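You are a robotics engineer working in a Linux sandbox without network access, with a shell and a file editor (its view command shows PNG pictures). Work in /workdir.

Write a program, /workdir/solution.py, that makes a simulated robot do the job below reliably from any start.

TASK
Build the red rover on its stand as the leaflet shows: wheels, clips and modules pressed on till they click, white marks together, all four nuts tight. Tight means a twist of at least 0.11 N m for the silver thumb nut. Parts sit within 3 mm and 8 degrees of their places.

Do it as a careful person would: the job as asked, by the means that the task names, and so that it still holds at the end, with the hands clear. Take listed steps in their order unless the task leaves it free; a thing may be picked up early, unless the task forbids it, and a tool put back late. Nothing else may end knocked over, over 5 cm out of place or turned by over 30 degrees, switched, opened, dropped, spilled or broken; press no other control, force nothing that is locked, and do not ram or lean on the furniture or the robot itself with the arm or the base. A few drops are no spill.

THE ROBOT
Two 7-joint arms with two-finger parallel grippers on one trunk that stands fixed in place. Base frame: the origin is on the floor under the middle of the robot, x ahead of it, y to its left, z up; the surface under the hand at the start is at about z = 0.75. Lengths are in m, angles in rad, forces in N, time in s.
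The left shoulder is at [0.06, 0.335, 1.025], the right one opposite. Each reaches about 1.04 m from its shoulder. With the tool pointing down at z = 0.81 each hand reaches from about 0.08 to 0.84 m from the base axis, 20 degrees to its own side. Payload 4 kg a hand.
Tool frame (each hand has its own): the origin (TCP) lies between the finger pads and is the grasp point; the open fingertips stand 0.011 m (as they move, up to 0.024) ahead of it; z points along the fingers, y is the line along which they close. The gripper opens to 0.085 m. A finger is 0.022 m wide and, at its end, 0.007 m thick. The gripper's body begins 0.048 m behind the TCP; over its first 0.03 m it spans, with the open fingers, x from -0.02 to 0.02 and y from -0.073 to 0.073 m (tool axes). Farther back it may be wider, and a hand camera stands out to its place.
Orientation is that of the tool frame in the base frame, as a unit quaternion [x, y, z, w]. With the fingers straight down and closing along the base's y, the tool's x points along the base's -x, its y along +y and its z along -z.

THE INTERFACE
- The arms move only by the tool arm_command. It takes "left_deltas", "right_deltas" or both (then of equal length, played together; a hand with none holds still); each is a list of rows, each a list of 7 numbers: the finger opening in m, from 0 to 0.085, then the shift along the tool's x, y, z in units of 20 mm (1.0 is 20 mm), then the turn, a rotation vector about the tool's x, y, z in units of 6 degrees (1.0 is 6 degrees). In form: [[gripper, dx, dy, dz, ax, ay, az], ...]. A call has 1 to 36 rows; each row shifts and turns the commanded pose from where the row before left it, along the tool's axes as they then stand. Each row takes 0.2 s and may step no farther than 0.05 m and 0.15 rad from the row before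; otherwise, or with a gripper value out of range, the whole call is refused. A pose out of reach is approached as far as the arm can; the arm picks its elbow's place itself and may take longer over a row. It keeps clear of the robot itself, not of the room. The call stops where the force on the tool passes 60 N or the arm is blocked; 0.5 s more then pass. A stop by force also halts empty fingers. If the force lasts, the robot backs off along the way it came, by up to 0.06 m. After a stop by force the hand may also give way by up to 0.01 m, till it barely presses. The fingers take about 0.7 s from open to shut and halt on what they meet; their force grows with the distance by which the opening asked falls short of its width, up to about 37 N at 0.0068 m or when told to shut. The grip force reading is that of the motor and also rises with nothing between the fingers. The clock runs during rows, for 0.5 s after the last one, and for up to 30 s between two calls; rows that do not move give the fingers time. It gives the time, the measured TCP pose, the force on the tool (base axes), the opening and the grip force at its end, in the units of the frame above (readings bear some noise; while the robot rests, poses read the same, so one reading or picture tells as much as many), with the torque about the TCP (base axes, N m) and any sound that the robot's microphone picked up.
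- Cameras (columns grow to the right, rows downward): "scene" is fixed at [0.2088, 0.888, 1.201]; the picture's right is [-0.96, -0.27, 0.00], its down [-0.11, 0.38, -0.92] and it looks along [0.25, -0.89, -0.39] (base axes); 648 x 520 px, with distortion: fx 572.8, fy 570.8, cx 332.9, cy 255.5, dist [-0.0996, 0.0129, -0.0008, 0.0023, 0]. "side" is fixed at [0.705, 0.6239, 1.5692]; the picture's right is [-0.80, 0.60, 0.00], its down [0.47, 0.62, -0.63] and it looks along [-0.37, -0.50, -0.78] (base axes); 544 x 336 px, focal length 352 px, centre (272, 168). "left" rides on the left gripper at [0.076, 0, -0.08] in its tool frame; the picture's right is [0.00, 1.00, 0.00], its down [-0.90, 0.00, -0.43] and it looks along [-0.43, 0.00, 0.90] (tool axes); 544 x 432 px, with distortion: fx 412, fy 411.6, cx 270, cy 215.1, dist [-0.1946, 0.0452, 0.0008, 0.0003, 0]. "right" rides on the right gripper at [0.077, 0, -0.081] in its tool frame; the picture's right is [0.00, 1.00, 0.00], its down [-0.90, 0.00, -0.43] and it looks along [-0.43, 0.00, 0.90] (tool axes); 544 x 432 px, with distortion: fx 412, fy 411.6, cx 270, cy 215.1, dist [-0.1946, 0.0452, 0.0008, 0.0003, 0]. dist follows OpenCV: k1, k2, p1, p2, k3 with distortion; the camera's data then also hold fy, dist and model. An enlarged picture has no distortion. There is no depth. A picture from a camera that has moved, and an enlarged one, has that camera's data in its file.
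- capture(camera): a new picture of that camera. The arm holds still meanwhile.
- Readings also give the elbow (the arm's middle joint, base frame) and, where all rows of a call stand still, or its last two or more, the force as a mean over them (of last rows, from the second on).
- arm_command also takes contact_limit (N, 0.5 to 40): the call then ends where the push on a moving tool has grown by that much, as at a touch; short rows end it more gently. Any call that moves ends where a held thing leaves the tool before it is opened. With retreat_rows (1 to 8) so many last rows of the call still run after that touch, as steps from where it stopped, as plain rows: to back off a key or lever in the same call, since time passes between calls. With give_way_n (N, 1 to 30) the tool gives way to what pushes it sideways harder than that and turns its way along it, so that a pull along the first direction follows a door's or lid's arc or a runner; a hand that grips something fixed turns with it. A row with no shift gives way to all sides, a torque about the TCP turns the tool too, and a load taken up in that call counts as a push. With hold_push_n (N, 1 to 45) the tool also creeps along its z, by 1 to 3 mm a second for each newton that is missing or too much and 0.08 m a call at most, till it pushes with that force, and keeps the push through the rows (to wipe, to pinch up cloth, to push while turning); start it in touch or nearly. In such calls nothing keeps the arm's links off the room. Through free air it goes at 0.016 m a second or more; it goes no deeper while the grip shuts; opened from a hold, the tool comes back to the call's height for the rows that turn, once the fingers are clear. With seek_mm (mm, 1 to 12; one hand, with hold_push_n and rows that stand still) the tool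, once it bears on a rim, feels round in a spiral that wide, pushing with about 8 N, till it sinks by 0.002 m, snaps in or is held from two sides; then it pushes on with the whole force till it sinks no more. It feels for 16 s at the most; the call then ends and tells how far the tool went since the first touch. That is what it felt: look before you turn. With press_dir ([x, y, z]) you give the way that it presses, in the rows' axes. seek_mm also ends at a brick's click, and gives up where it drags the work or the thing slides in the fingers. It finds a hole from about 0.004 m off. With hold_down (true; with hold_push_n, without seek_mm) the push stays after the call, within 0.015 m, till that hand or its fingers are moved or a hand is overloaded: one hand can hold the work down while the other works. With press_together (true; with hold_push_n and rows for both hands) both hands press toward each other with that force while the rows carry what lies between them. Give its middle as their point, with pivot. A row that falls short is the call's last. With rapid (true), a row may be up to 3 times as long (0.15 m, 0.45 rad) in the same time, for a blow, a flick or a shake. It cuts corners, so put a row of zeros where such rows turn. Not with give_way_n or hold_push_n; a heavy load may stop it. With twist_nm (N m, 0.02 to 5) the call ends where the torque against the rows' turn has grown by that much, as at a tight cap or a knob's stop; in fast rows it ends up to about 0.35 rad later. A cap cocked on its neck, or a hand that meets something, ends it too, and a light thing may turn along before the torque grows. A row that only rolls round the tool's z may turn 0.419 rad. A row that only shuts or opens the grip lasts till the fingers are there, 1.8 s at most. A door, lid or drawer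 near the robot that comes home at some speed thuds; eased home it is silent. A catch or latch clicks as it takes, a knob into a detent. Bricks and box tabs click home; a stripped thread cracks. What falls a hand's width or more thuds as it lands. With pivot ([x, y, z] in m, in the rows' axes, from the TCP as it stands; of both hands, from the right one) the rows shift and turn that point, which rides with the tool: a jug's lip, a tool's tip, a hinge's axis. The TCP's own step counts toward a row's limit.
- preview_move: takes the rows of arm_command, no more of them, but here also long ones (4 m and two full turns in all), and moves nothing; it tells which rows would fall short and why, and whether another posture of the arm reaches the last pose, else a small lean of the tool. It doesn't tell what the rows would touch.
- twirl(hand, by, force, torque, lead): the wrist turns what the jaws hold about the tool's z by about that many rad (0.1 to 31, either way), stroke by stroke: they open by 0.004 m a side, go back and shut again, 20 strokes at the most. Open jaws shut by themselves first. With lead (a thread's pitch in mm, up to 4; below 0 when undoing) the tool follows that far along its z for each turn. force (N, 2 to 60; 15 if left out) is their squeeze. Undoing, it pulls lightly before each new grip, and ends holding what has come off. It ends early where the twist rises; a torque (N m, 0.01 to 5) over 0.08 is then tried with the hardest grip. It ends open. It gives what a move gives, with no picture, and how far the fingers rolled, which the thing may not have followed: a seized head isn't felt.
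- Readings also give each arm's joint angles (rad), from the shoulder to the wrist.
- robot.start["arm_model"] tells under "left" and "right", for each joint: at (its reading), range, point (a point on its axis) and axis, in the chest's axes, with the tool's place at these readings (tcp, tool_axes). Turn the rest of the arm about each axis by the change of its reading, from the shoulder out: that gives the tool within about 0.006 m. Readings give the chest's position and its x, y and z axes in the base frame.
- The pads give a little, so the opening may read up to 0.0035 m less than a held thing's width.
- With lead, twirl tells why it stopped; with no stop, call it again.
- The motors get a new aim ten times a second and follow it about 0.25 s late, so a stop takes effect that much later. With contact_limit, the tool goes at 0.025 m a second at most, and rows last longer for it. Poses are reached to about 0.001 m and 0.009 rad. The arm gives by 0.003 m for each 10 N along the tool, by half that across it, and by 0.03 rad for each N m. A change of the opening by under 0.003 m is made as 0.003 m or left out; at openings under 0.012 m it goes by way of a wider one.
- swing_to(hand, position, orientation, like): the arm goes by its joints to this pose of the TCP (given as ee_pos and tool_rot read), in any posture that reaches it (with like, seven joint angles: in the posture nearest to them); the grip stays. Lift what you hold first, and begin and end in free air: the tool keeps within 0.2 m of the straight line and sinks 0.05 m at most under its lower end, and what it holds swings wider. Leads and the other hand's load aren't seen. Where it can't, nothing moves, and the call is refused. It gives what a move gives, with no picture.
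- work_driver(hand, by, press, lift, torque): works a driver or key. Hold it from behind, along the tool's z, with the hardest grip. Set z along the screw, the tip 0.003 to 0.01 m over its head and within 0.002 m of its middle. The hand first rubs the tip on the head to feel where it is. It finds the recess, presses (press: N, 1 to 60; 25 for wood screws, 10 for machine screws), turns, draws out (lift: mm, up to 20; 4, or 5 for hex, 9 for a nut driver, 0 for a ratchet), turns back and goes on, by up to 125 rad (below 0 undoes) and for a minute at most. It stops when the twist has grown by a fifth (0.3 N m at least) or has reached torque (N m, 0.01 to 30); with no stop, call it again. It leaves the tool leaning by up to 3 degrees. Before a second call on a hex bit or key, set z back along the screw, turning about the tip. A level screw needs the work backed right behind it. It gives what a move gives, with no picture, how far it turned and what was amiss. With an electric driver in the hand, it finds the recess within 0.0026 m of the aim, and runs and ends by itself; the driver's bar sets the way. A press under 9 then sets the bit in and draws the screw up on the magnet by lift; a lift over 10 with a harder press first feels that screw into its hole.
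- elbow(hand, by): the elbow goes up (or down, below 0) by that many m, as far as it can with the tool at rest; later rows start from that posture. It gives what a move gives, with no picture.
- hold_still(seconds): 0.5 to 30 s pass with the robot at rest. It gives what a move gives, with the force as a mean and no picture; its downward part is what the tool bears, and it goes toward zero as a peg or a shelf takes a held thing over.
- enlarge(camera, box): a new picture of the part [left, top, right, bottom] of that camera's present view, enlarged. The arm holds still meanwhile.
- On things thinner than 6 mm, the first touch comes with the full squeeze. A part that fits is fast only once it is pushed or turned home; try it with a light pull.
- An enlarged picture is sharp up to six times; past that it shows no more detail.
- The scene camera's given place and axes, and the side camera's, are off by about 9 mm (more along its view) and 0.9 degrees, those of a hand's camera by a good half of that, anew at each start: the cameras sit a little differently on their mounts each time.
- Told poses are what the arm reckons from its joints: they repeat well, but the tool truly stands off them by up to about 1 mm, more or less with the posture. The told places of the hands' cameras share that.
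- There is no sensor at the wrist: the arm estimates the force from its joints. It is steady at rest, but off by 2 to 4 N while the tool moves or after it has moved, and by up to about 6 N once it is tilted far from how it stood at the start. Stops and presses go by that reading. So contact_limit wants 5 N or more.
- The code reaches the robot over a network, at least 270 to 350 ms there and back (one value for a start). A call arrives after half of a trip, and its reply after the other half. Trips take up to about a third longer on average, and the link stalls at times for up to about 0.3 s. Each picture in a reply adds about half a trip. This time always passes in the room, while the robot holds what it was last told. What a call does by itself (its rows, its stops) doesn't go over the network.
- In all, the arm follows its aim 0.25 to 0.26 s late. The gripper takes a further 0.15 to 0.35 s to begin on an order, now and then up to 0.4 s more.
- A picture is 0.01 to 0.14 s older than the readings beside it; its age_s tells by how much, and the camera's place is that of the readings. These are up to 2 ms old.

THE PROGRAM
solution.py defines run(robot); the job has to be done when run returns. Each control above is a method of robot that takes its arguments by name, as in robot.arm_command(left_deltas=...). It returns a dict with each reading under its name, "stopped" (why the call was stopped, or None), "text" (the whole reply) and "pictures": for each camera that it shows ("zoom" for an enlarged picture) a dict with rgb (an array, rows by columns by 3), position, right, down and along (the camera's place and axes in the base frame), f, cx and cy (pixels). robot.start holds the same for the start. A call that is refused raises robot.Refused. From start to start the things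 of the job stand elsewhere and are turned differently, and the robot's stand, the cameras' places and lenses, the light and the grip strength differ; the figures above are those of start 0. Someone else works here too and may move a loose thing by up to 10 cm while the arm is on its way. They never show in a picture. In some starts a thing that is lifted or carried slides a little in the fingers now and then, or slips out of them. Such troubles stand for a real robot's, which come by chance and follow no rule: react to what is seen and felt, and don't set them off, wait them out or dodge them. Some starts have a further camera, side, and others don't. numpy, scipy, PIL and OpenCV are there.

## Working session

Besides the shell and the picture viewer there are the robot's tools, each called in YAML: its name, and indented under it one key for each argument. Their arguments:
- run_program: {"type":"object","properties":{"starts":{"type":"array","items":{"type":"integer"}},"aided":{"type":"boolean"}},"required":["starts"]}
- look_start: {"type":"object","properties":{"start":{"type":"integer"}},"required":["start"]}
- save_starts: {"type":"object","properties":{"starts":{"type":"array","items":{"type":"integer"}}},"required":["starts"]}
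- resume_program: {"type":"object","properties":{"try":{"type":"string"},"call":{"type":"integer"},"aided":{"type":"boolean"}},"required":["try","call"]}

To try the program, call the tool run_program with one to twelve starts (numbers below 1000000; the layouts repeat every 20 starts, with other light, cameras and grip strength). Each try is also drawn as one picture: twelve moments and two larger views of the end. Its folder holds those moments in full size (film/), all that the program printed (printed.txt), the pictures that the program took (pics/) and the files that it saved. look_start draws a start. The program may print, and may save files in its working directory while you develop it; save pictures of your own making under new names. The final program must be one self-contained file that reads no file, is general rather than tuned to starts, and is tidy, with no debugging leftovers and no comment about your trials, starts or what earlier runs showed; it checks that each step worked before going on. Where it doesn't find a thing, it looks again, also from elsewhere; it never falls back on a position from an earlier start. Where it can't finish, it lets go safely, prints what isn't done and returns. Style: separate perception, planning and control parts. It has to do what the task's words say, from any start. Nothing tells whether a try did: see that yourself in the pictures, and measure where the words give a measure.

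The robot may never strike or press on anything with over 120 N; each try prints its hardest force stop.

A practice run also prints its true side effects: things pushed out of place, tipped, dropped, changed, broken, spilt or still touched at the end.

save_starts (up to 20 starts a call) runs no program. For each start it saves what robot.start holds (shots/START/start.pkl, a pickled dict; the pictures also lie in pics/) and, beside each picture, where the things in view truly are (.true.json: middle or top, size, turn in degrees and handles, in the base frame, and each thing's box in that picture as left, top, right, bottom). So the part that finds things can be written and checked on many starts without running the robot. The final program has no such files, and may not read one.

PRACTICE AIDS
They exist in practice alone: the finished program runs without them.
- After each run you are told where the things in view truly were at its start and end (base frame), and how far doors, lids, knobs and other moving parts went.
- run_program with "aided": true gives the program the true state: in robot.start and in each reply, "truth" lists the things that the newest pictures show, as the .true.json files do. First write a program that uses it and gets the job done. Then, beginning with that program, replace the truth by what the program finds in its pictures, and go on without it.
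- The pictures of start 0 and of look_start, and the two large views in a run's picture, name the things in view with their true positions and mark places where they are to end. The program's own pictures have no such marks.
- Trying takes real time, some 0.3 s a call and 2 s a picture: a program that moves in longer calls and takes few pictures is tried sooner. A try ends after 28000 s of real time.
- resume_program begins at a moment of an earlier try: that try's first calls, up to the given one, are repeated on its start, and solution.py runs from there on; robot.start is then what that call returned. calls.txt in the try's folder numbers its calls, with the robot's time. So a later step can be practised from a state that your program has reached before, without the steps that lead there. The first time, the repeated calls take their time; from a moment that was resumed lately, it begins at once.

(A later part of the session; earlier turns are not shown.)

```bash
cd /workdir; cat src/d_search.py
```

```text
from c_vision import *


# ======================================================================================
# Perception: finding things on the bench
# ======================================================================================

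LEVEL_FIT = spread([0.01, 0.01, 0.3 * MM], [0.003, 0.003, 0.3])
TILTED_FIT = spread([0.01, 0.01, 0.005], [0.2, 0.2, 0.3])
BELIEVED, SURE = 0.3, 0.45


@dataclass(eq=False)
class Part:
    kind: Kind
    T: np.ndarray = None
    seat: Seat = None
    held: bool = False
    last_seen: np.ndarray = None
    failed_grips: list = field(default_factory=list)

    @property
    def middle(self):
        return apply(self.T, self.kind.solid.middle)

    def lose(self):
        if self.T is not None:
            self.last_seen, self.T = self.middle, None

    def take(self):
        self.lose()
        self.held = True

    def put(self, T):
        self.T, self.held = T, False

    def grudges(self, grips):
        """An extra cost for the grips that are like those which have failed on this part."""
        return sum(1.5 * ((grips.poses[:, :3, :3] * failed[:3, :3]).sum((1, 2)) > 2.9) for failed in self.failed_grips)


class Bench:
    """What is known to stand on the bench, and where."""

    def __init__(self, chassis):
        self.chassis = self.tray = chassis
        self.leaflet = None
        self.parts = [Part(kind) for kind, count in KIT.items() for _ in range(count)]
        self.letdowns = []

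    def ground(self, points):
        """The height of the tray's floor or the bench under these points."""
        local = np.abs(apply(inv(self.tray), points)[..., :2])
        return self.tray[2, 3] + MM * np.where((local < np.array(TRAY_HALF) * MM).all(-1), TRAY_LEVEL, BENCH_LEVEL)

    def fixtures(self):
        return [(CHASSIS, self.chassis), *((solid, self.tray) for solid in TRAY),
                *([] if self.leaflet is None else [(LEAFLET, self.leaflet)]),
                *((part.kind.solid, part.T) for part in self.parts if part.seat)]

    def loose(self, but=None):
        return [part for part in self.parts if part.T is not None and not part.seat and part is not but]

    def things(self, but=None):
        """All solids but the given part's, as (solid, pose) pairs."""
        everything = self.fixtures() + [(part.kind.solid, part.T) for part in self.loose()]
        return [(solid, T) for solid, T in everything if but is None or T is not but.T]

    def top(self):
        """The rover's uppermost plate, as a (solid, pose) pair."""
        decks = [(DECK.solid, part.T) for part in self.parts if part.seat and part.kind is DECK]
        return decks[0] if decks else (CHASSIS, self.chassis)

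    def shift_tray(self, motion):
        """Move the tray with all that is on it."""
        for part in self.parts:
            if part.seat or (part.T is not None and self.off_tray(part.middle) == 0):
                part.T = motion @ part.T
        self.chassis = self.tray = motion @ self.chassis

    def off_tray(self, point):
        return np.linalg.norm(np.maximum(np.abs(apply(inv(self.tray), point)[:2]) - np.array(TRAY_HALF) * MM, 0))

    def doubt(self, kind, T):
        """How much less a find counts for lying far out, or where a close look has shown no such part."""
        middle = apply(T, kind.solid.middle)
        return (0.12 * ramp(self.off_tray(middle), 0.09, 0.2)
                + 0.08 * sum(other is kind and np.linalg.norm(middle - point) < 0.012 for other, point in self.letdowns))

    def filling(self, seat):
        return next((part for part in self.parts if part.seat is seat), None)

    def place_of(self, seat):
        """The pose that a part is to have in this seat."""
        base = self.filling(seat.on).T @ inv(seat.on.T) if seat.on else self.chassis
        return base @ seat.T

    def lattice(self, step):
        """Points on the ground all over the place where parts may lie."""
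        xs, ys = np.arange(-0.35 + step / 2, 0.19, step), np.arange(-0.595 + step / 2, 0.595, step)
        points = apply(self.tray, np.stack(np.meshgrid(xs, ys, 0, indexing="ij"), -1)[:, :, 0])
        points[..., 2] = self.ground(points)
        return points

    def lies_level(self, kind, T):
        """The pose laid flat on the ground, if nothing is near that could prop the part up; else None."""
        rest = min(kind.rests, key=lambda rest: kind.tipped(T, rest))
        up = min((rest @ twin for twin in kind.twins), key=lambda R: -R[2, :3] @ T[2, :3])[2, :3]
        if not kind.fold and abs(up[2]) < 0.99:
            up = np.r_[unit(T[2, :2] + 1e-9) * np.linalg.norm(up[:2]), up[2]]
        R = Rotation.align_vectors([Z], [T[:3, :3] @ up])[0].as_matrix() @ T[:3, :3]
        middle = apply(T, kind.solid.middle)
        flat = pose(middle - R @ kind.solid.middle, R)
        flat[2, 3] += self.ground(middle) - apply(flat, kind.solid.vertices)[:, 2].min()
        lifted = shifted(flat, 0.5 * MM * Z)
        propped = np.ptp(self.ground(apply(flat, kind.solid.vertices))) > 0 or any(
            clearance(kind.solid, lifted, solid, where, MM) < 0.5 * MM for solid, where in self.fixtures())
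        return None if propped or kind.tipped(T, rest) > 0.2 or abs(flat[2, 3] - T[2, 3]) > 0.005 else flat

    def could_lie(self, kind, T):
        """Whether a part could rest at T: flat on the ground or against something, and not inside anything."""
        corners = apply(T, kind.solid.vertices)
        height = (corners[:, 2] - self.ground(corners)).min()
        gap = min(clearance(kind.solid, T, solid, where, 0.01) for solid, where in self.things())
        flat = min(kind.tipped(T, rest) for rest in kind.rests) < 0.2 and height < 3 * MM
        return height > -2.5 * MM and gap > -2.5 * MM and (flat or gap < 3 * MM)


def paint_map(views, paint, points, others=()):
    """The mean share of a paint at each point, over the views that show the point."""
    flat = points.reshape(-1, 3)
    total, count = np.zeros((2, len(flat)), np.float32)
    for view in views:
        pixels = view.project(flat)
        shown = np.flatnonzero(view.inside(pixels))
        share = view.paints[paint][tuple(np.round(pixels[shown]).astype(int).T[::-1])] / 255
        painted = share > 0.1
        seen = np.ones(len(shown), bool)
        seen[painted] = ~view.hidden(flat[shown[painted]], others, slack=-0.02)
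        total[shown] += share * seen
        count[shown] += 1
    return (total / np.maximum(count, 1)).reshape(points.shape[:-1])


def peaks(scores, apart, least, most):
    """Indices of the highest local maxima that lie so many cells apart."""
    scores = scores.astype(np.float32)
    tops = np.argwhere((scores >= cv2.dilate(scores, np.ones((2 * apart + 1,) * 2))) & (scores > least))
    return [tuple(top) for top in tops[np.argsort(-scores[tuple(tops.T)])][:most]]


def best_views(views, solid, T, others, most):
    """The views that show a solid at about this place largest and with the least in the way."""
    middle = apply(T, solid.middle)
    probes = middle + min(solid.radius, 0.05) * np.array([0 * X, X, -X, Y, -Y])
    near = [view for view in views if view.inside(view.project(probes)).sum() >= 3]
    worths = [view.shows(probes, others).mean() ** 3 * view.scale(middle) * unit(view.eye - middle)[2] for view in near]
    return [near[i] for i in np.argsort(worths)[::-1][:most] if worths[i] > 0.15 * max(worths)]


def sweep(solid, T, view, offsets):
    """How well a view bears out a solid at each of these level offsets from T."""
    outline = outline_of(solid, T, view, most=70)
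    if len(outline.points) < 12:
        return np.zeros(offsets.shape[:-1])
    level = offsets[..., :2].astype(np.float32)

    def slopes(points):
        return np.stack([view.project(points + 5e-3 * axis) - view.project(points - 5e-3 * axis) for axis in (X, Y)]) / 1e-2

    middle = apply(T, solid.middle)
    drift = (view.project(middle + offsets) - view.project(middle) + 0.5).astype(np.float32)

    def gather(maps, layers, world):
        pixels, skew = view.project(world).astype(np.float32), (slopes(world) - slopes(middle[None])).astype(np.float32)
        u, v = (np.clip((level @ skew[..., k] + pixels[:, k] + drift[..., k, None]).astype(np.int32), 0, view.size[k] - 1)
                for k in (0, 1))
        return maps.ravel()[(layers * view.size[1] + v) * view.size[0] + u] * np.float32(1 / 255)

    world, _, normals = outline.project(T, view)
    bins = np.round(np.arctan2(normals[:, 1], normals[:, 0]) / math.pi * EDGE_BINS).astype(int) % EDGE_BINS
    scores = gather(view.edge_maps, bins, world) @ (outline.weights / outline.weights.sum())
    points, paints, _ = face_points(solid, T, view, across=7)
    if len(points):
        scores = scores * (0.25 + 0.75 * gather(view.paints, paints, apply(T, points)).mean(-1))
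    return scores


def guesses(solid, poses, views, radius, pixel):
    """Slide each pose over the level, as far as `radius`: (score, pose) at the best places."""
    line = np.arange(-math.ceil(radius / pixel), math.ceil(radius / pixel) + 1) * pixel
    offsets = np.stack(np.meshgrid(line, line, 0), -1)[:, :, 0]
    found = []
    for T in poses:
        scores = np.mean([sweep(solid, T, view.coarse(T[:3, 3], pixel), offsets) for view in views], 0)
        found += [(scores[at], shifted(T, offsets[at])) for at in peaks(scores, 4, 0.05, 3)]
    return found


def distinct(found, solid, most):
    """The best of the (score, pose) pairs that are not much alike."""
    kept = []
    for score, T in sorted(found, key=lambda pair: -pair[0]):
        corners = apply(T, [solid.low, solid.high])
        if all(np.abs(corners - apply(other, [solid.low, solid.high])).max() > 0.3 * solid.radius for _, other in kept):
            kept.append((score, T))
            if len(kept) == most:
                break
    return kept


def red_spot(views):
    """Roughly where the red chassis stands: the reddest patch of its size on the bench."""
    step = 0.005
    points = np.stack(np.meshgrid(np.arange(0.15, 0.9, step), np.arange(-0.6, 0.6, step), 0.78, indexing="ij"), -1)[:, :, 0]
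    shares = paint_map(views, RED, points)
    scores = cv2.GaussianBlur(shares, (0, 0), 0.045 / step) - cv2.GaussianBlur(shares, (0, 0), 0.12 / step)
    return points[np.unravel_index(scores.argmax(), scores.shape)]


def find_chassis(view, middle):
    poses = [pose(middle, rot(yaw * Z)) for yaw in np.arange(0, 360, 6) * DEG]
    fits = [fit_pose(CHASSIS, T, [view], spread(0.02, [0.01, 0.01, 0.2]), 0.008)
            for _, T in distinct(guesses(CHASSIS, poses, [view], 0.07, 0.003), CHASSIS, 4)]
    return max(((support(CHASSIS, T, view)[0], T) for T in fits), key=lambda pair: pair[0], default=(0, None))


def find_leaflet(views, bench):
    """The leaflet's pose: it stands behind the tray and faces the robot."""
    foot = bench.tray @ pose([-0.2, 0, BENCH_LEVEL * MM])
    views = best_views(views, LEAFLET_SHEET, foot, (), 5)
    poses = [foot @ pose([0, y, 0], rot(yaw * Z)) for yaw in np.arange(-16, 17, 2) * DEG for y in (-0.12, 0, 0.12)]
    fits = [fit_pose(LEAFLET_SHEET, T, views, LEVEL_FIT, 0.012)
            for _, T in distinct(guesses(LEAFLET_SHEET, poses, views[:2], 0.07, 0.005), LEAFLET_SHEET, 3)]
    return max(((joint_support(LEAFLET_SHEET, T, views), T) for T in fits), key=lambda pair: pair[0], default=(0, None))


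def settle(kind, T, views, bench, others, reach):
    """Fit a part that lies about at T to the views: (support, pose)."""
    flat = bench.lies_level(kind, T)
    fits = [] if flat is None else [fit_pose(kind.solid, flat, views, LEVEL_FIT, reach, others, most=200)]
    if flat is None or bench.lies_level(kind, fits[0]) is None:
        free = fit_pose(kind.solid, T, views, TILTED_FIT, reach, others, most=200)
        fits.append(fit_pose(kind.solid, free, views, TILTED_FIT, reach / 2, others, most=200))
    return max(((joint_support(kind.solid, T, views, others), T) for T in fits), key=lambda pair: pair[0])


def likely_spots(kind, views, bench, others, centre, radius):
    """Points on the ground where a part of this kind may lie, and how far round them to look."""
    if kind.paint in HUES:
        step, reach = 0.004, 0.018
        points = bench.lattice(step)
        shares = paint_map(views, kind.paint, points + (0.026 if kind is DECK else 0.014) * Z, others)
        shares = cv2.GaussianBlur(shares, (0, 0), min(kind.solid.radius, 0.035) / 4 / step)
        spots = [points[at] for at in peaks(shares, 4, 0.04, 10)]
    else:
        reach = 0.036
        spots = bench.lattice(0.07).reshape(-1, 3)
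    return [spot for spot in spots if np.linalg.norm((spot - centre)[:2]) < radius + reach], reach


def overlaps(solid, T, other, where):
    """Whether two placed solids would have to be in the same place."""
    middle = apply(inv(where) @ T, [solid.middle])
    return (clearance(solid, T, other, where, MM) < -2 * MM or other.distance(middle)[0] < 0
            or np.linalg.norm(middle - other.middle) < 0.8 * (solid.high - solid.low).min())


def find_parts(kind, count, views, bench, centre=None, radius=1.0, any_rest=False):
    """Up to `count` parts of a kind, other than those already known: (support, pose) pairs."""
    solid, others = kind.solid, bench.things()
    tall = [(other, T) for other, T in others if other not in TRAY]
    pixel = max(solid.radius / (30 if kind is DECK else 16), 1.2 * MM)
    rests = kind.rests if any_rest else kind.rests[:len(kind.ups)]
    poses = [T for rest in rests for T in kind.turns_of(rest, min(15 * DEG, 3.2 * pixel / solid.radius))]
    spots, reach = likely_spots(kind, views, bench, tall, bench.tray[:3, 3] if centre is None else centre, radius)
    found = []
    for spot in spots:
        spot = spot + (0.008 * Z if kind is DECK else 0)
        seeing = best_views(views, solid, shifted(poses[0], spot), tall, 2 if len(poses) > 4 else 4)
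        if seeing:
            found += distinct(guesses(solid, [shifted(T, spot) for T in poses], seeing, reach, pixel), solid, 5)
    fits = []
    for _, T in distinct(found, solid, 6 + 3 * count):
        seeing = best_views(views, solid, T, tall, 4)
        if seeing:
            score, T = settle(kind, T, seeing, bench, tall, 2.5 * pixel)
            fits.append((score - bench.doubt(kind, T), T))
    kept = []
    for score, T in sorted(fits, key=lambda pair: -pair[0]):
        taken = tall + [(solid, other) for _, other in kept]
        if len(kept) < count and bench.could_lie(kind, T) and not any(overlaps(solid, T, *other) for other in taken):
            kept.append((score, T))
    return kept


def sight(kind, T, view, bench, others):
    """Fit a part that should lie at T, or else the other way round, to a close picture: (support, pose)."""
    def fitted(start):
        flat = bench.lies_level(kind, start)
        prior = spread(1.5 * MM, 0.06) if flat is None else spread([3 * MM, 3 * MM, 0.5 * MM], [0.003, 0.003, 0.1])
        found = fit_pose(kind.solid, start if flat is None else flat, [view], prior, 3 * MM, others)
        return support(kind.solid, found, view, others)[0], found

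    score, found = fitted(T)
    if score < SURE:
        beside = [fitted(shifted(T, rot(angle * DEG * Z) @ X * 4 * MM)) for angle in range(0, 360, 60)]
        score, found = max([(score, found), fitted(found), *beside], key=lambda pair: pair[0])
    if kind.fold == 1 and found[2, 2] > 0.9:
        rival, turned = fitted(found @ turn(math.pi * Z))
        if rival > score + 0.02:
            return rival, turned
    return score, found


def sight_held(kind, T, view, tool):
    """Fit a part in the fingers, between which it can only slide and turn: (support, pose).

    It is taken to have stayed at T unless the picture clearly says otherwise.
    """
    def edge_length(where):
        return outline_of(kind.shaded, where, view, most=4000).weights.sum() + 1

    def fitted(start, slide, angle, reach):
        prior = spread([slide, 0.4 * MM, slide], [0.012, angle, 0.012], tool[:3, :3])
        found = fit_pose(kind.shaded, start, [view], prior, reach)
        return support(kind.shaded, found, view)[0] * min(1, 1.1 * edge_length(found) / edge_length(T)), found

    score, steady = fitted(T, 0.6 * MM, 0.03, 2 * MM)
    middle = apply(T, kind.solid.middle)
    if score > SURE and np.linalg.norm(apply(steady, kind.solid.middle) - middle) < MM:
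        return score, steady
    slides = [shifted(T, -drop * Z) for drop in np.arange(0, 13, 3) * MM]
    starts = [pose(tool[:3, 3], rot(angle * DEG * tool[:3, 1])) @ shifted(slid, -tool[:3, 3])
              for slid in slides for angle in (0, -10, 10, -22, 22)]
    best, moved = max((fitted(start, 2 * MM, 0.1, 2.5 * MM) for start in starts), key=lambda pair: pair[0])
    return (best, moved) if best > max(score + 0.05, BELIEVED) else (score, steady)


def seen_in_seat(seat, views, bench, others, raised=0.0):
    """Fit a part to the views in its seat, or so far out of it: (support, pose)."""
    start = shifted(bench.place_of(seat), -raised * bench.chassis[:3, :3] @ seat.way)
    T = fit_pose(seat.kind.solid, start, views, spread(MM, 0.02), 2.5 * MM, others)
    return joint_support(seat.kind.shaded, T, views, others), T


def slide_of(solid, T, views, others):
    """The level motion by which a solid has left T, if the views clearly show one."""
    fitted, prior = T, spread([0.005, 0.005, 0.2 * MM], [5e-4, 5e-4, 0.006])
    for reach in (7 * MM, 2 * MM):
        fitted = fit_pose(solid, fitted, views, prior, reach, others, most=600)
    motion = pose(fitted[:3, 3] * (1, 1, 0), rot(wrap(heading(fitted) - heading(T)) * Z)) @ pose(T[:3, 3] * (-1, -1, 0))
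    slid = np.linalg.norm(apply(motion @ T, solid.vertices) - apply(T, solid.vertices), axis=1).max()
    clear = joint_support(solid, fitted, views, others) > max(BELIEVED, joint_support(solid, T, views, others) + 0.08)
    return motion if clear and slid > 2 * MM else np.eye(4)


def tray_motion(views, bench):
    solid, T = bench.top()
    return slide_of(solid, T, views, [(other, where) for other, where in bench.things() if other is not solid])


def seen_seat(seat, goal, view, bench, in_hand):
    """The goal of a part, shifted to where this picture shows its seat to be."""
    def all_but(T):
        return [(solid, where) for solid, where in bench.things() if where is not T or solid in TRAY] + in_hand

    nominal = min((bench.place_of(seat) @ twin for twin in seat.kind.twins), key=lambda twin: gap_between(twin, goal)[1])
    motion = goal @ inv(nominal)
    solid, T = bench.top()
    motion = slide_of(solid, motion @ T, [view], all_but(T)) @ motion
    base = bench.filling(seat.on) if seat.on else None
    solid, T = (base.kind.solid, base.T) if base else (CHASSIS, bench.chassis)
    return fit_pose(solid, motion @ T, [view], spread(0.8 * MM, 0.003), 2 * MM, all_but(T), most=600) @ inv(T) @ nominal
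```

```bash
cd /workdir; cat src/b_models.py src/e_kinematics.py
```

```text
from a_base import *


# ======================================================================================
# Models: the gripper, the kit and the leaflet's steps (lengths in mm)
# ======================================================================================

BARE, RED, YELLOW, BLUE, ORANGE, GREEN, CYAN, BLACK, WHITE, STEEL, GREY, HOLE = range(12)

PAD_HALF_WIDTH = 11 * MM
PAD_LENGTH = 37 * MM
FULLY_OPEN = 0.085
CAMERA_IN_TOOL = pose([0.0768, 0, -0.0815], rot(-0.4448 * Y) @ rot(90 * DEG * Z))


def fingertip(opening):
    """How far the fingertips stand ahead of the TCP at this opening."""
    return math.sqrt(0.05715 ** 2 - (opening / 2 - 0.0058) ** 2) - 0.03285


def finger_pieces(opening):
    w, tip = opening / 2 / MM, fingertip(opening) / MM
    joint = (60.5 + 7.5 * min(1.0, w / 28), -61 - 27 * (w / 42.5) ** 1.1)
    links = [(w + 1, tip - 38, 13.5), (w + 15, tip - 38, 13.5), (w + 27, tip - 41, 13.5), (w + 31, tip - 49, 18),
             (w + 1, tip - 50, 18), (*joint, 19.5), (joint[0] - 8, joint[1] - 8, 19.5), (6, -78, 19.5)]
    pieces = []
    for s in (-1, 1):
        pieces += [box((-11, 11), (s * w, s * (w + 7.3)), (tip - 38, tip), BLACK),
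                   box((-8.5, 8.5), (s * (w + 7), s * (w + 13.5)), (tip - 40, tip - 6), BLACK),
                   (np.array([(e * x, s * y, z) for y, z, x in links for e in (-1, 1)]), BLACK)]
    return pieces


@functools.cache
def fingers(opening_mm):
    return Solid(finger_pieces(opening_mm * MM))


def open_pad_pieces():
    """The pads of the open hand as its camera sees them."""
    corner = [(6 + 5 * math.cos(a), 6.05 + 5 * math.sin(a)) for a in np.arange(0, 91, 22.5) * DEG]
    profile = [(side * x, z) for x, z in [(11, -26.5), *corner] for side in (-1, 1)]
    return [(np.array([(x, side * y, z) for x, z in profile for y in span]), paint)
            for span, paint in (((42.83, 44.3), BLACK), ((44.3, 49.4), GREY)) for side in (-1, 1)]


OPEN_PADS = Solid(open_pad_pieces())
PAD_LINKS = Solid([box((-14, 12), (s * 36, s * 60), (-45, -27.5), BLACK) for s in (-1, 1)])
PALM = Solid([
    (np.array([(e * x, s * y, z) for x, y, z in ((20, 18, -48), (20, 42, -78), (20, 42, -102))
               for e in (-1, 1) for s in (-1, 1)], float), BLACK),
    disc(39, (-135, -97), BLACK, sides=10),
    box((-55, -30), (-30, 30), (-119, -81), BLACK),
    (np.array([(x, y, z) for x, z in ((98, -102), (86, -77), (60, -89), (73, -115), (36, -123), (36, -110))
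               for y in (-15, 15)], float), BLACK),
    box((30, 80), (-48, 48), (-166, -131), WHITE)])
WRIST = Solid([disc(50, (-355, -133), WHITE, sides=10)])

LEAD_IN = (1.45, 1.55)
STUDS = [(x, y) for x in (-86, 86) for y in (-48, 48)]
MOTOR_SEAT, CLIP_SEAT, AXLE = (-33.5, 46, 11.2), (-36, 46, 0), (-55, 66, 11.2)
BATTERY_SEAT, LINE_SEAT = 22, 82
CONTROLLER_SEAT, BEACON_SEAT, SONAR_SEAT = -52, 42, 83
SPACER_LENGTH, DECK_THICKNESS, STUD_HEIGHT = 42, 4, 54.4
TRAY_HALF, TRAY_LEVEL, BENCH_LEVEL, BENCH_FRONT, STAND_FRONT = (140, 420), -25.4, -30.4, 183, 49


def mark(x, half_y, top):
    return box(x, (-half_y, half_y), (top - 0.3, top + 0.2), WHITE)


def chassis_pieces():
    pieces = [box((-100, 100), (-63, 63), (-4, 0), RED, 0.5), mark((92.4, 96.7), 6.1, 0)]
    pieces += socket(BATTERY_SEAT, 34.4, 17.4, 2.4, 6.9, LEAD_IN, BLACK)
    pieces += socket(LINE_SEAT, 6.4, 22.4, 2.4, 5.9, LEAD_IN, BLACK)
    x, y, _ = MOTOR_SEAT
    for side, end in itertools.product((-1, 1), repeat=2):
        pieces.append(wall(0, x + end * 33, x + end * 35.9, (side * (y - 12.4), side * (y + 12.4)), 8.6, LEAD_IN, BLACK))
        pieces += [wall(1, side * y + end * 9.8, side * y + end * 12.4, span, 5.7, LEAD_IN, BLACK)
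                   for span in ((x - 33, -42.9), (-29.1, -13.1))]
    for at in STUDS:
        pieces += [disc(2.35, (0, 41.2), GREY, at=(*at, 0), sides=16),
                   lathe([(2.5, 41.2), (2.5, 52.7), (1.5, STUD_HEIGHT)], STEEL, at=(*at, 0), sides=16)]
    return pieces


def motor_pieces():
    at = (AXLE[0] - MOTOR_SEAT[0], 0, 0)
    return [box((-32.5, 4.6), (-11.2, 11.2), (-9.5, 9.5), YELLOW, 2),
            box((4.5, 9.5), (-11.2, 11.2), (-9.5, 9.5), YELLOW, 1.1),
            box((9.5, 27.5), (-10.4, 10.4), (-8.6, 8.6), STEEL, 3.8),
            box((27.5, 32.5), (-11.2, 11.2), (-9.5, 9.5), BLACK, 1.1),
            disc(4.6, (9.5, 19.6), WHITE, at=at, sides=16),
            lathe([(2.7, 19.6), (2.7, 28.4), (1.7, 29.5)], WHITE, at=at, sides=16)]


def clip_pieces():
    legs = [wall(1, s * 9.8, s * 12.8, (-6, 6), 0, (1.25, 2), BLUE, foot=-23)[0] * (1, 1, -1) for s in (-1, 1)]
    return [box((-6, 6), (-12.8, 12.8), (23, 28), BLUE, 1.1)] + [(leg, BLUE) for leg in legs]


def wheel_pieces():
    return [lathe([(26, 0), (28.1, 2.4), (28.1, 19.6), (26, 22)], BLACK, sides=32),
            disc(20, (-0.02, 22.02), YELLOW, sides=32)]


def battery_pieces():
    return [box((-34, 34), (-17, 17), (0, 22), BLACK), box((-25, 25), (-14, 14), (21, 22.1), CYAN)]


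def line_sensor_pieces():
    return [box((-6, 6), (-22, 22), (0, 10.5), BLACK), box((-8, 8), (-24, 24), (10.5, 12.5), GREEN),
            mark((3.5, 7.8), 7, 12.5)] + [
            box((-5.6, 1.6), (y - 3.6, y + 3.6), (12.5, 16.3), BLUE, 0.7) for y in (-15, 0, 15)]


def spacer_pieces():
    return [disc(6.5, (0, SPACER_LENGTH), WHITE), disc(2.9, (-0.02, SPACER_LENGTH + 0.02), HOLE, sides=16)]


def nut_pieces():
    return [disc(6, (0, 5), STEEL), disc(11, (5, 14), STEEL), disc(2.8, (-0.02, 14.02), HOLE, sides=16)]


def deck_pieces():
    pieces = [box((-100, 100), (-63, 63), (-DECK_THICKNESS, 0), BLACK), box((-7, 7), (-25, 25), (0, 20), ORANGE, 2.9),
              mark((92.2, 96.5), 6.1, 0), mark((-27.7, -23.4), 6.1, 0),
              disc(13.1, (0, 6), GREY, at=(BEACON_SEAT, 0, 0))]
    pieces += socket(CONTROLLER_SEAT, 20.4, 25.4, 2.4, 6, LEAD_IN, GREY)
    pieces += socket(SONAR_SEAT, 5.4, 18.4, 2.4, 6, LEAD_IN, GREY)
    return pieces + [disc(3.7, (-1, 0.02), HOLE, at=(*at, 0), sides=16) for at in STUDS]


def beacon_pieces():
    return [disc(10, (0, 10.5), BLACK), lathe([(10, 10.5), (10, 26), (8.4, 30.5), (3.6, 33.7)], ORANGE)]


def sonar_pieces():
    pieces = [box((-5, 5), (-18, 18), (0, 8), BLACK), box((-5, 3), (-22.5, 22.5), (8, 29), BLUE, 1.2),
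              mark((-1, 3.1), 7, 29)]
    for y in (-13, 13):
        pieces += [disc(8.05, (3, 12), STEEL, at=(0, y, 18.8), axis=0, sides=16),
                   disc(6.55, (3, 12.1), BLACK, at=(0, y, 18.8), axis=0, sides=16)]
    return pieces


def controller_pieces():
    return [box((-20, 20), (-25, 25), (0, 10.4), BLACK), box((-22, 22), (-27.5, 27.5), (10.4, 12), BLUE),
            box((-9, 5), (-7, 7), (12, 14), BLACK), box((-21.5, -10.5), (9, 21), (12, 18), STEEL, 0.8),
            mark((17.1, 21.2), 7, 12)]


def tray_groups():
    """The tray's rim, rails, pegs and holder and the stand, in the frame of the chassis."""
    (x, y), floor = TRAY_HALF, TRAY_LEVEL
    rims = [[box(*spans, (BENCH_LEVEL, floor + 4), GREY)] for s in (-1, 1)
            for spans in (((s * (x - 3), s * x), (-y, y)), ((-x, x), (s * (y - 3), s * y)))]
    rails = [box((-75, 75), (at - 4, at + 4), (floor, floor + 11), GREY) for at in (295, 365)]
    pegs = [disc(2.4, (floor, floor + 11), BLACK, at=(*at, 0), sides=8)
            for at in itertools.product((-100.5, -48.5), (-335, -285))]
    holder = [(points + (0, 232, floor), paint) for points, paint in socket(107.6, 6, 19, 2, 4, (0.5, 0.5), GREY)]
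    stand = [box((-100, 100), (-63, 63), (floor, -4), BLACK)]
    for s in (-1, 1):
        stand += [box((s * 100.5, s * 107), span, (floor, -1), BLACK) for span in ((-41, -19), (19, 41))]
        stand += [box(span, (s * 63.5, s * 69), (floor, -1), BLACK) for span in ((-99, -81), (31, 49))]
    return [*rims, rails, pegs, holder, stand]


def leaflet_pieces():
    sheet = [(x, y, z) for y in (-210, 210) for x, z in ((0, 5), (-3, 3), (-149, 265), (-152, 263))]
    prop = [(x, y, z) for y in (-170, 170) for x, z in ((-3, 0), (-130, 225), (-190, 0))]
    return [(np.array(sheet, float), WHITE), (np.array(prop, float), WHITE)]


CHASSIS = Solid(chassis_pieces())
TRAY = [Solid(group) for group in tray_groups()]
TRAY_FLOOR = Solid([box(*((-half, half) for half in TRAY_HALF), (BENCH_LEVEL, TRAY_LEVEL), GREY)])
LEAFLET = Solid(leaflet_pieces())
LEAFLET_BERTH = Solid([(np.vstack([points + 12 * np.array(way) for way in itertools.product((-1, 1), repeat=3)]), paint)
                       for points, paint in leaflet_pieces()])
HELPER_BERTH = Solid([box((-200, -10), (-150, 150), (60, 400), BARE)])
LEAFLET_SHEET = Solid(leaflet_pieces()[:1])


@dataclass(eq=False)
class Kind:
    """A sort of part.

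    `paint` is the colour to look for, `fold` the number of its like turns about its z (0: any),
    `ups` those of its axes that usually point up, and each of `faces` a pair of sides to grip:
    the axis across them and their spans along x, y and z (mm).
    """
    name: str
    pieces: list
    paint: int
    fold: int
    ups: list
    faces: list
    two_ended: bool = False

    def __post_init__(self):
        self.solid = Solid(self.pieces)
        self.shaded = Solid([(points, GREY if paint == WHITE else paint) for points, paint in self.pieces])

    def twins(self):
        """The moves that leave the part as it was."""
        count = self.fold or 24
        turns = [turn(Z * 2 * math.pi * k / count) for k in range(count)]
        flip = pose(2 * self.solid.middle * Z, rot(math.pi * Y))
        return np.array(turns + [T @ flip for T in turns if self.two_ended])

    def tipped(self, A, B):
        """The least angle between the part's up at pose A and at pose B."""
        if not self.fold:
            a, b = (math.acos(np.clip(T[2, 2], -1, 1)) for T in (A, B))
            return min(abs(a - b), abs(math.pi - a - b) if self.two_ended else math.pi)
        return math.acos(np.clip(((A @ self.twins)[:, 2, :3] @ B[2, :3]).max(), -1, 1))

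    def rests(self):
        """The poses in which the part can lie on the level z = 0, the usual ones first."""
        hull = ConvexHull(self.solid.vertices)
        volumes = [ConvexHull(points).volume for points, _ in self.pieces]
        centre = np.average([points.mean(0) for points, _ in self.pieces], 0, volumes) * MM
        normals, depths = hull.equations[:, :3], -(hull.equations @ np.r_[centre, 1])
        feet = centre + normals * depths[:, None]
        steady = (feet @ normals.T + hull.equations[:, 3]).max(1) < 1e-6
        rests = []
        for up in [*self.ups, *-normals[steady][np.argsort(depths[steady])]]:
            R = Rotation.align_vectors([Z], [up])[0].as_matrix()
            T = pose(-(R @ self.solid.middle) * (1, 1, 0) - Z * (self.solid.vertices @ R[2]).min(), R)
            bears = np.ptp(self.solid.vertices[apply(T, self.solid.vertices)[:, 2] < 0.3 * MM] @ R[:2].T, axis=0)
            if all(self.tipped(T, other) > 20 * DEG for other in rests) and (
                    len(rests) < len(self.ups) or not self.fold or bears.min() > 4 * MM):
                rests.append(T)
        return rests

    def turns_of(self, rest, step):
        """The rest, turned on the level into each of its unlike positions."""
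        like = sum(np.allclose((rest @ twin)[2, :3], rest[2, :3], atol=0.02) for twin in self.twins)
        count = 1 if not self.fold and abs(rest[2, 2]) > 0.99 else round(2 * math.pi / like / step)
        return [turn(Z * 2 * math.pi * k / like / count) @ rest for k in range(count)]


MOTOR = Kind("motor", motor_pieces(), YELLOW, 1, [Z],
             [(0, (-32.5, 32.5), (-9.5, 9.5), (-8, 8)), (1, (-30, 9), (-11.2, 11.2), (-7.5, 7.5)),
              (2, (-14, 9), (-9.5, 9.5), (-9.5, 9.5))])
CLIP = Kind("clip", clip_pieces(), BLUE, 2, [X, Z],
            [(1, (-6, 6), (-12.8, 12.8), (4, 27)), (0, (-6, 6), (-12, 12), (23, 27))])
WHEEL = Kind("wheel", wheel_pieces(), YELLOW, 0, [Z],
             [(1, (-1, 1), (-28.1, 28.1), (2, 20)), (2, (-25, 25), (-8, 8), (0, 22))])
LINE_SENSOR = Kind("line sensor", line_sensor_pieces(), BLUE, 1, [Z],
                   [(0, (-8, 8), (-22, 22), (10.5, 12.5)), (1, (-8, 8), (-24, 24), (10.5, 12.5))])
BATTERY = Kind("battery", battery_pieces(), CYAN, 2, [Z], [(axis, (-34, 34), (-17, 17), (0, 22)) for axis in range(3)])
SPACER = Kind("spacer", spacer_pieces(), WHITE, 0, [Z], [(1, (-1, 1), (-6.5, 6.5), (0, SPACER_LENGTH))], two_ended=True)
DECK = Kind("deck", deck_pieces(), ORANGE, 1, [Z],
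            [(0, (-7, 7), (-22, 22), (3, 17)), (1, (-4, 4), (-25, 25), (3, 17))])
NUT = Kind("nut", nut_pieces(), STEEL, 0, [Z], [(1, (-1, 1), (-11, 11), (5, 14))])
BEACON = Kind("beacon", beacon_pieces(), ORANGE, 0, [Z, X], [(1, (-1, 1), (-10, 10), (0, 26))])
SONAR = Kind("sonar", sonar_pieces(), BLUE, 1, [X, Z], [(1, (-4, 2), (-22.5, 22.5), (9, 28))])
CONTROLLER = Kind("controller", controller_pieces(), BLUE, 1, [Z],
                  [(axis, (-22, 22), (-27.5, 27.5), (10.4, 12)) for axis in range(2)])
KIT = {DECK: 1, WHEEL: 2, BATTERY: 1, MOTOR: 2, CONTROLLER: 1, LINE_SENSOR: 1, SONAR: 1, BEACON: 1,
       CLIP: 2, SPACER: 4, NUT: 4}
LAID, PRESSED, SCREWED = "laid", "pressed", "screwed"


class Seat:
    """A part's place on the chassis: it goes in `depth` mm along `way`, into the part in seat `on`, if any.

    A seat is `steadied` where a push on it would shift the stand or tip the chassis over the stand's front.
    """

    def __init__(self, kind, at, depth, fixing, rotation=None, way=-Z, on=None):
        self.kind, self.fixing, self.way, self.on = kind, fixing, way, on
        self.T, self.depth = pose(np.array(at) * MM, rotation), depth * MM
        self.sideways = way[2] > -0.5
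        self.steadied = self.sideways or at[0] > STAND_FRONT


def leaflet_steps():
    """The seats that each step of the leaflet fills."""
    sides = [(np.array([1, side, 1]), rot(-side * 90 * DEG * X)) for side in (-1, 1)]
    level = SPACER_LENGTH + DECK_THICKNESS
    motors = [Seat(MOTOR, MOTOR_SEAT * mirror, 8.6, LAID, outward) for mirror, outward in sides]
    deck = Seat(DECK, (0, 0, level), STUD_HEIGHT - SPACER_LENGTH, LAID)
    return [motors,
            [Seat(CLIP, CLIP_SEAT * mirror, 22.4, PRESSED) for mirror, _ in sides],
            [Seat(WHEEL, AXLE * mirror, 10, PRESSED, outward, -outward[:, 2], motor)
             for (mirror, outward), motor in zip(sides, motors)],
            [Seat(LINE_SENSOR, (LINE_SEAT, 0, 0), 6, PRESSED), Seat(BATTERY, (BATTERY_SEAT, 0, 0), 7, LAID)],
            [Seat(SPACER, (*at, 0), STUD_HEIGHT, LAID) for at in STUDS],
            [deck],
            [Seat(NUT, (*at, level), STUD_HEIGHT - level, SCREWED) for at in STUDS],
            *([Seat(kind, (x, 0, level), 6, PRESSED, on=deck)]
              for kind, x in ((BEACON, BEACON_SEAT), (SONAR, SONAR_SEAT), (CONTROLLER, CONTROLLER_SEAT)))]
from d_search import *


# ======================================================================================
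# Planning: reach and routes
# ======================================================================================

DOWN = np.diag([-1.0, 1.0, -1.0])
ROW_SHIFT, ROW_TURN = 0.04, 0.13


def upright_tool(yaw, tilt=0.0):
    """Fingers down, leaning by `tilt` the way that the hand's camera looks, which is `yaw`."""
    return rot(yaw * Z) @ rot(-tilt * Y) @ DOWN


def backed_off(T, distance):
    return shifted(T, -distance * T[:3, 2])


def straight(A, B, shift=ROW_SHIFT, angle=ROW_TURN):
    """Poses from A (left out) to B."""
    twist = twist_between(A, B)
    count = max(1, math.ceil(np.linalg.norm(twist[:3]) / shift), math.ceil(np.linalg.norm(twist[3:]) / angle))
    return [nudged(A, twist * (i + 1) / count) for i in range(count)]


class Chain:
    """The kinematics of one arm, worked for many postures at once."""

    EASY = np.array([0, 0.5, 0, 1.4, 0, 1.2, 0])
    SWIVEL, ROLL = 2, 6

    def __init__(self, model, chest):
        self.at, self.limits = np.array(model["at"]), np.array(model["range"])
        self.limits[3, 0], self.limits[5, 0] = 0.25, 0.1
        self.points = apply(chest, model["point"])
        self.side = np.sign(self.points[0, 1])
        self.axes = np.array([unit(chest[:3, :3] @ axis) for axis in model["axis"]])
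        self.skews = np.array([np.cross(np.eye(3), axis) for axis in self.axes])
        u, _, vt = np.linalg.svd(np.transpose(model["tool_axes"]))
        self.tool = chest @ pose(model["tcp"], u @ vt)

    def forward(self, q):
        """Tool poses, and a point and the axis of each joint."""
        angles = (np.atleast_2d(q) - self.at)[..., None, None]
        turns = np.eye(3) + np.sin(angles) * self.skews + (1 - np.cos(angles)) * (self.skews @ self.skews)
        R, t = np.eye(3), np.zeros(3)
        points, axes = np.empty((2, len(angles), 7, 3))
        for j in range(7):
            points[:, j], axes[:, j] = R @ self.points[j] + t, R @ self.axes[j]
            R = R @ turns[:, j]
            t = points[:, j] - R @ self.points[j]
        T = np.tile(np.eye(4), (len(angles), 1, 1))
        T[:, :3, :3], T[:, :3, 3] = R @ self.tool[:3, :3], R @ self.tool[:3, 3] + t
        return T, points, axes

    def solve(self, goals):
        """Elbow-up postures for these tool poses, and their strain (inf where out of reach)."""
        goals = np.reshape(goals, (-1, 4, 4))
        q = np.tile(self.EASY, (len(goals), 1))
        for _ in range(22):
            T, points, axes = self.forward(q)
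            error = np.c_[goals[:, :3, 3] - T[:, :3, 3], 0.3 * cross(T[:, :3, 2], goals[:, :3, 2])]
            swings = axes - (axes * T[:, None, :3, 2]).sum(2, keepdims=True) * T[:, None, :3, 2]
            J = np.concatenate([cross(axes, T[:, None, :3, 3] - points), 0.3 * swings], 2)
            J[:, [self.SWIVEL, self.ROLL]] = 0
            step = np.linalg.solve(J @ J.transpose(0, 2, 1) + 2e-4 * np.eye(7), J @ error[..., None])[..., 0]
            q = np.clip(q + step / np.maximum(1, np.abs(step).max(1) / 0.45)[:, None], *self.limits.T)
        T, points, axes = self.forward(q)
        q[:, self.ROLL] = np.arctan2((cross(T[:, :3, 0], goals[:, :3, 0]) * axes[:, self.ROLL]).sum(1),
                                     (T[:, :3, 0] * goals[:, :3, 0]).sum(1))
        room = np.minimum(q - self.limits[:, 0], self.limits[:, 1] - q)
        ahead, across = points[:, 5, 0], -self.side * points[:, 5, 1]
        strain = (ramp(room, 0.55, 0.1) ** 2).sum(1) + ramp(ahead, 0.22, 0.14) + ramp(across, 0.1, 0.36)
        usable = (np.linalg.norm(error, axis=1) < 0.002) & (room.min(1) > 0.1) & (ahead > 0.14) & (across < 0.36)
        return q, np.where(usable, strain, np.inf)

    def sweep(self, q_from, q_to):
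        """Tool poses on the way by the joints from one posture to another."""
        change = q_to - q_from
        count = 2 + int(np.abs(change) @ [35, 35, 20, 28, 14, 18, 7])
        return self.forward(q_from + np.linspace(0, 1, count)[:, None] * change)[0]


@functools.lru_cache(200)
def stamp(solid, pose_bytes):
    """The first cell that a placed solid covers on a millimetre grid, and its heights from there on."""
    T = np.frombuffer(pose_bytes).reshape(4, 4)
    cells = apply(T, solid.vertices)[:, :2] / MM
    low, high = np.floor(cells.min(0)).astype(int), np.ceil(cells.max(0)).astype(int)
    return low, solid.tops(T, *(np.arange(a, b + 1) * MM for a, b in zip(low, high)))


class Relief:
    """The height of things on a millimetre grid, widened by each of several margins.

    What clears the relief at some pose also clears it all the way straight up from there.
    """

    MARGINS = np.array([0, 1, 2, 4, 7, 12])
    KERNELS = [cv2.getStructuringElement(shape, (3, 3)) for shape in (cv2.MORPH_CROSS, cv2.MORPH_RECT)]

    def __init__(self, things, floor=-1.0):
        stamps = [stamp(solid, np.ascontiguousarray(T).tobytes()) for solid, T in things]
        border = self.MARGINS[-1] + 1
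        self.corner = np.min([low for low, _ in stamps], 0) - border
        self.size = np.max([low + tops.shape for low, tops in stamps], 0) + border - self.corner
        heights = np.full(self.size, floor, np.float32)
        for low, tops in stamps:
            i, j = low - self.corner
            patch = heights[i:i + tops.shape[0], j:j + tops.shape[1]]
            np.maximum(patch, tops, out=patch)
        self.layers = [heights]
        for margin in range(1, border):
            heights = cv2.dilate(heights, self.KERNELS[margin % 2]) + np.float32(MM)
            if margin in self.MARGINS:
                self.layers.append(heights)

    def room(self, cloud, poses):
        """For each pose of a cloud of points, the widest margin that it keeps (mm); -1 if it keeps none."""
        poses, cloud = np.float32(poses).reshape(-1, 4, 4), np.float32(cloud.T)
        rooms = np.full(len(poses), self.MARGINS[-1])
        for first in range(0, len(poses), 64):
            world = poses[first:first + 64, :3, :3] @ cloud + poses[first:first + 64, :3, 3:]
            i, j = (np.clip(world[:, k] * 1000 + np.float32(0.5 - self.corner[k]), 0, self.size[k] - 1).astype(np.int32)
                    for k in (0, 1))
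            cells, z = (i * int(self.size[1]) + j).ravel(), world[:, 2].ravel()
            close = np.flatnonzero(z <= self.layers[-1].ravel()[cells])
            for layer, kept in zip(self.layers[::-1], [*self.MARGINS[-2::-1], -1]):
                close = close[z[close] <= layer.ravel()[cells[close]]]
                rooms[first + close // cloud.shape[1]] = kept
        return rooms

    def hand_room(self, opening, tools):
        """The same for the hand, whose body is given a wider berth than its fingers."""
        rooms = self.room(finger_cloud(round(opening / MM)), tools)
        left = rooms >= 0
        body = self.room(BODY_CLOUD, np.reshape(tools, (-1, 4, 4))[left])
        rooms[left] = np.minimum(rooms[left], np.where(body < self.MARGINS[-1], body - 3, body))
        return rooms


@functools.cache
def finger_cloud(opening_mm):
    solid = fingers(opening_mm)
    fine = solid.skin(2.5 * MM)
    return np.vstack([solid.skin(6 * MM), fine[fine[:, 2] > solid.high[2] - 8 * MM]])


BODY_CLOUD = np.vstack([PALM.skin(10 * MM), WRIST.skin(22 * MM)])


def route(chain, A, q_from, B, relief, opening, load):
    """Poses, the first over A and the last over B, between which the arm can swing clear of everything."""
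    lowest, q_here = min(A[2, 3], B[2, 3]), chain.solve(A)[0][0]
    options = itertools.product((0, 0.015, 0.03, 0.05, 0.075, 0.1, 0.14, 0.19, 0.25),
                                ((1, True), (2, True), (2, False), (4, True), (4, False)))
    for rise, (legs, direct) in sorted(options, key=lambda option: option[0] + 0.035 * option[1][0]):
        ends = np.array([shifted(T, max(0, lowest + rise - T[2, 3]) * Z) for T in (A, B)])
        (q_first, q_last), strain = chain.solve(ends)
        q_first = q_from + wrap(q_first - q_here)
        stops = chain.forward(np.linspace(q_first, q_last, legs + 1))[0]
        axes = slice(0 if direct else 2, 3)
        stops[:, axes, 3] = np.linspace(*ends[:, axes, 3], legs + 1)
        stops[[0, -1]] = ends
        postures, strain = chain.solve(stops)
        postures[0] = q_first
        if not np.isfinite(strain[int(np.allclose(ends[0], A)):]).all():
            continue
        sweeps = [chain.sweep(a, b) for a, b in zip(postures, postures[1:])]
        if all(swept[:, 2, 3].min() > swept[[0, -1], 2, 3].min() - 0.04 and relief.hand_room(opening, swept).min() >= 12
               and (load is None or relief.room(load, swept).min() >= 12) for swept in sweeps):
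            return list(stops)
    return None


def viewpoints(chain, target, distance, yaw, slant):
    """Reachable tool poses whose camera faces the target, those nearest to the wanted view first."""
    askew = math.acos(CAMERA_IN_TOOL[2, 2])
    poses, costs = [], []
    for swing, lean in itertools.product(np.arange(-180, 180, 15) * DEG, np.array([0, -12, 12, 24, 36]) * DEG):
        R = upright_tool(yaw + swing, slant + lean - askew)
        poses.append(pose(target - R @ (CAMERA_IN_TOOL[:3, 3] + distance * CAMERA_IN_TOOL[:3, 2]), R))
        costs.append(abs(swing) + 2 * abs(lean))
    costs = costs + chain.solve(poses)[1]
    return [poses[i] for i in np.argsort(costs) if np.isfinite(costs[i])]
```

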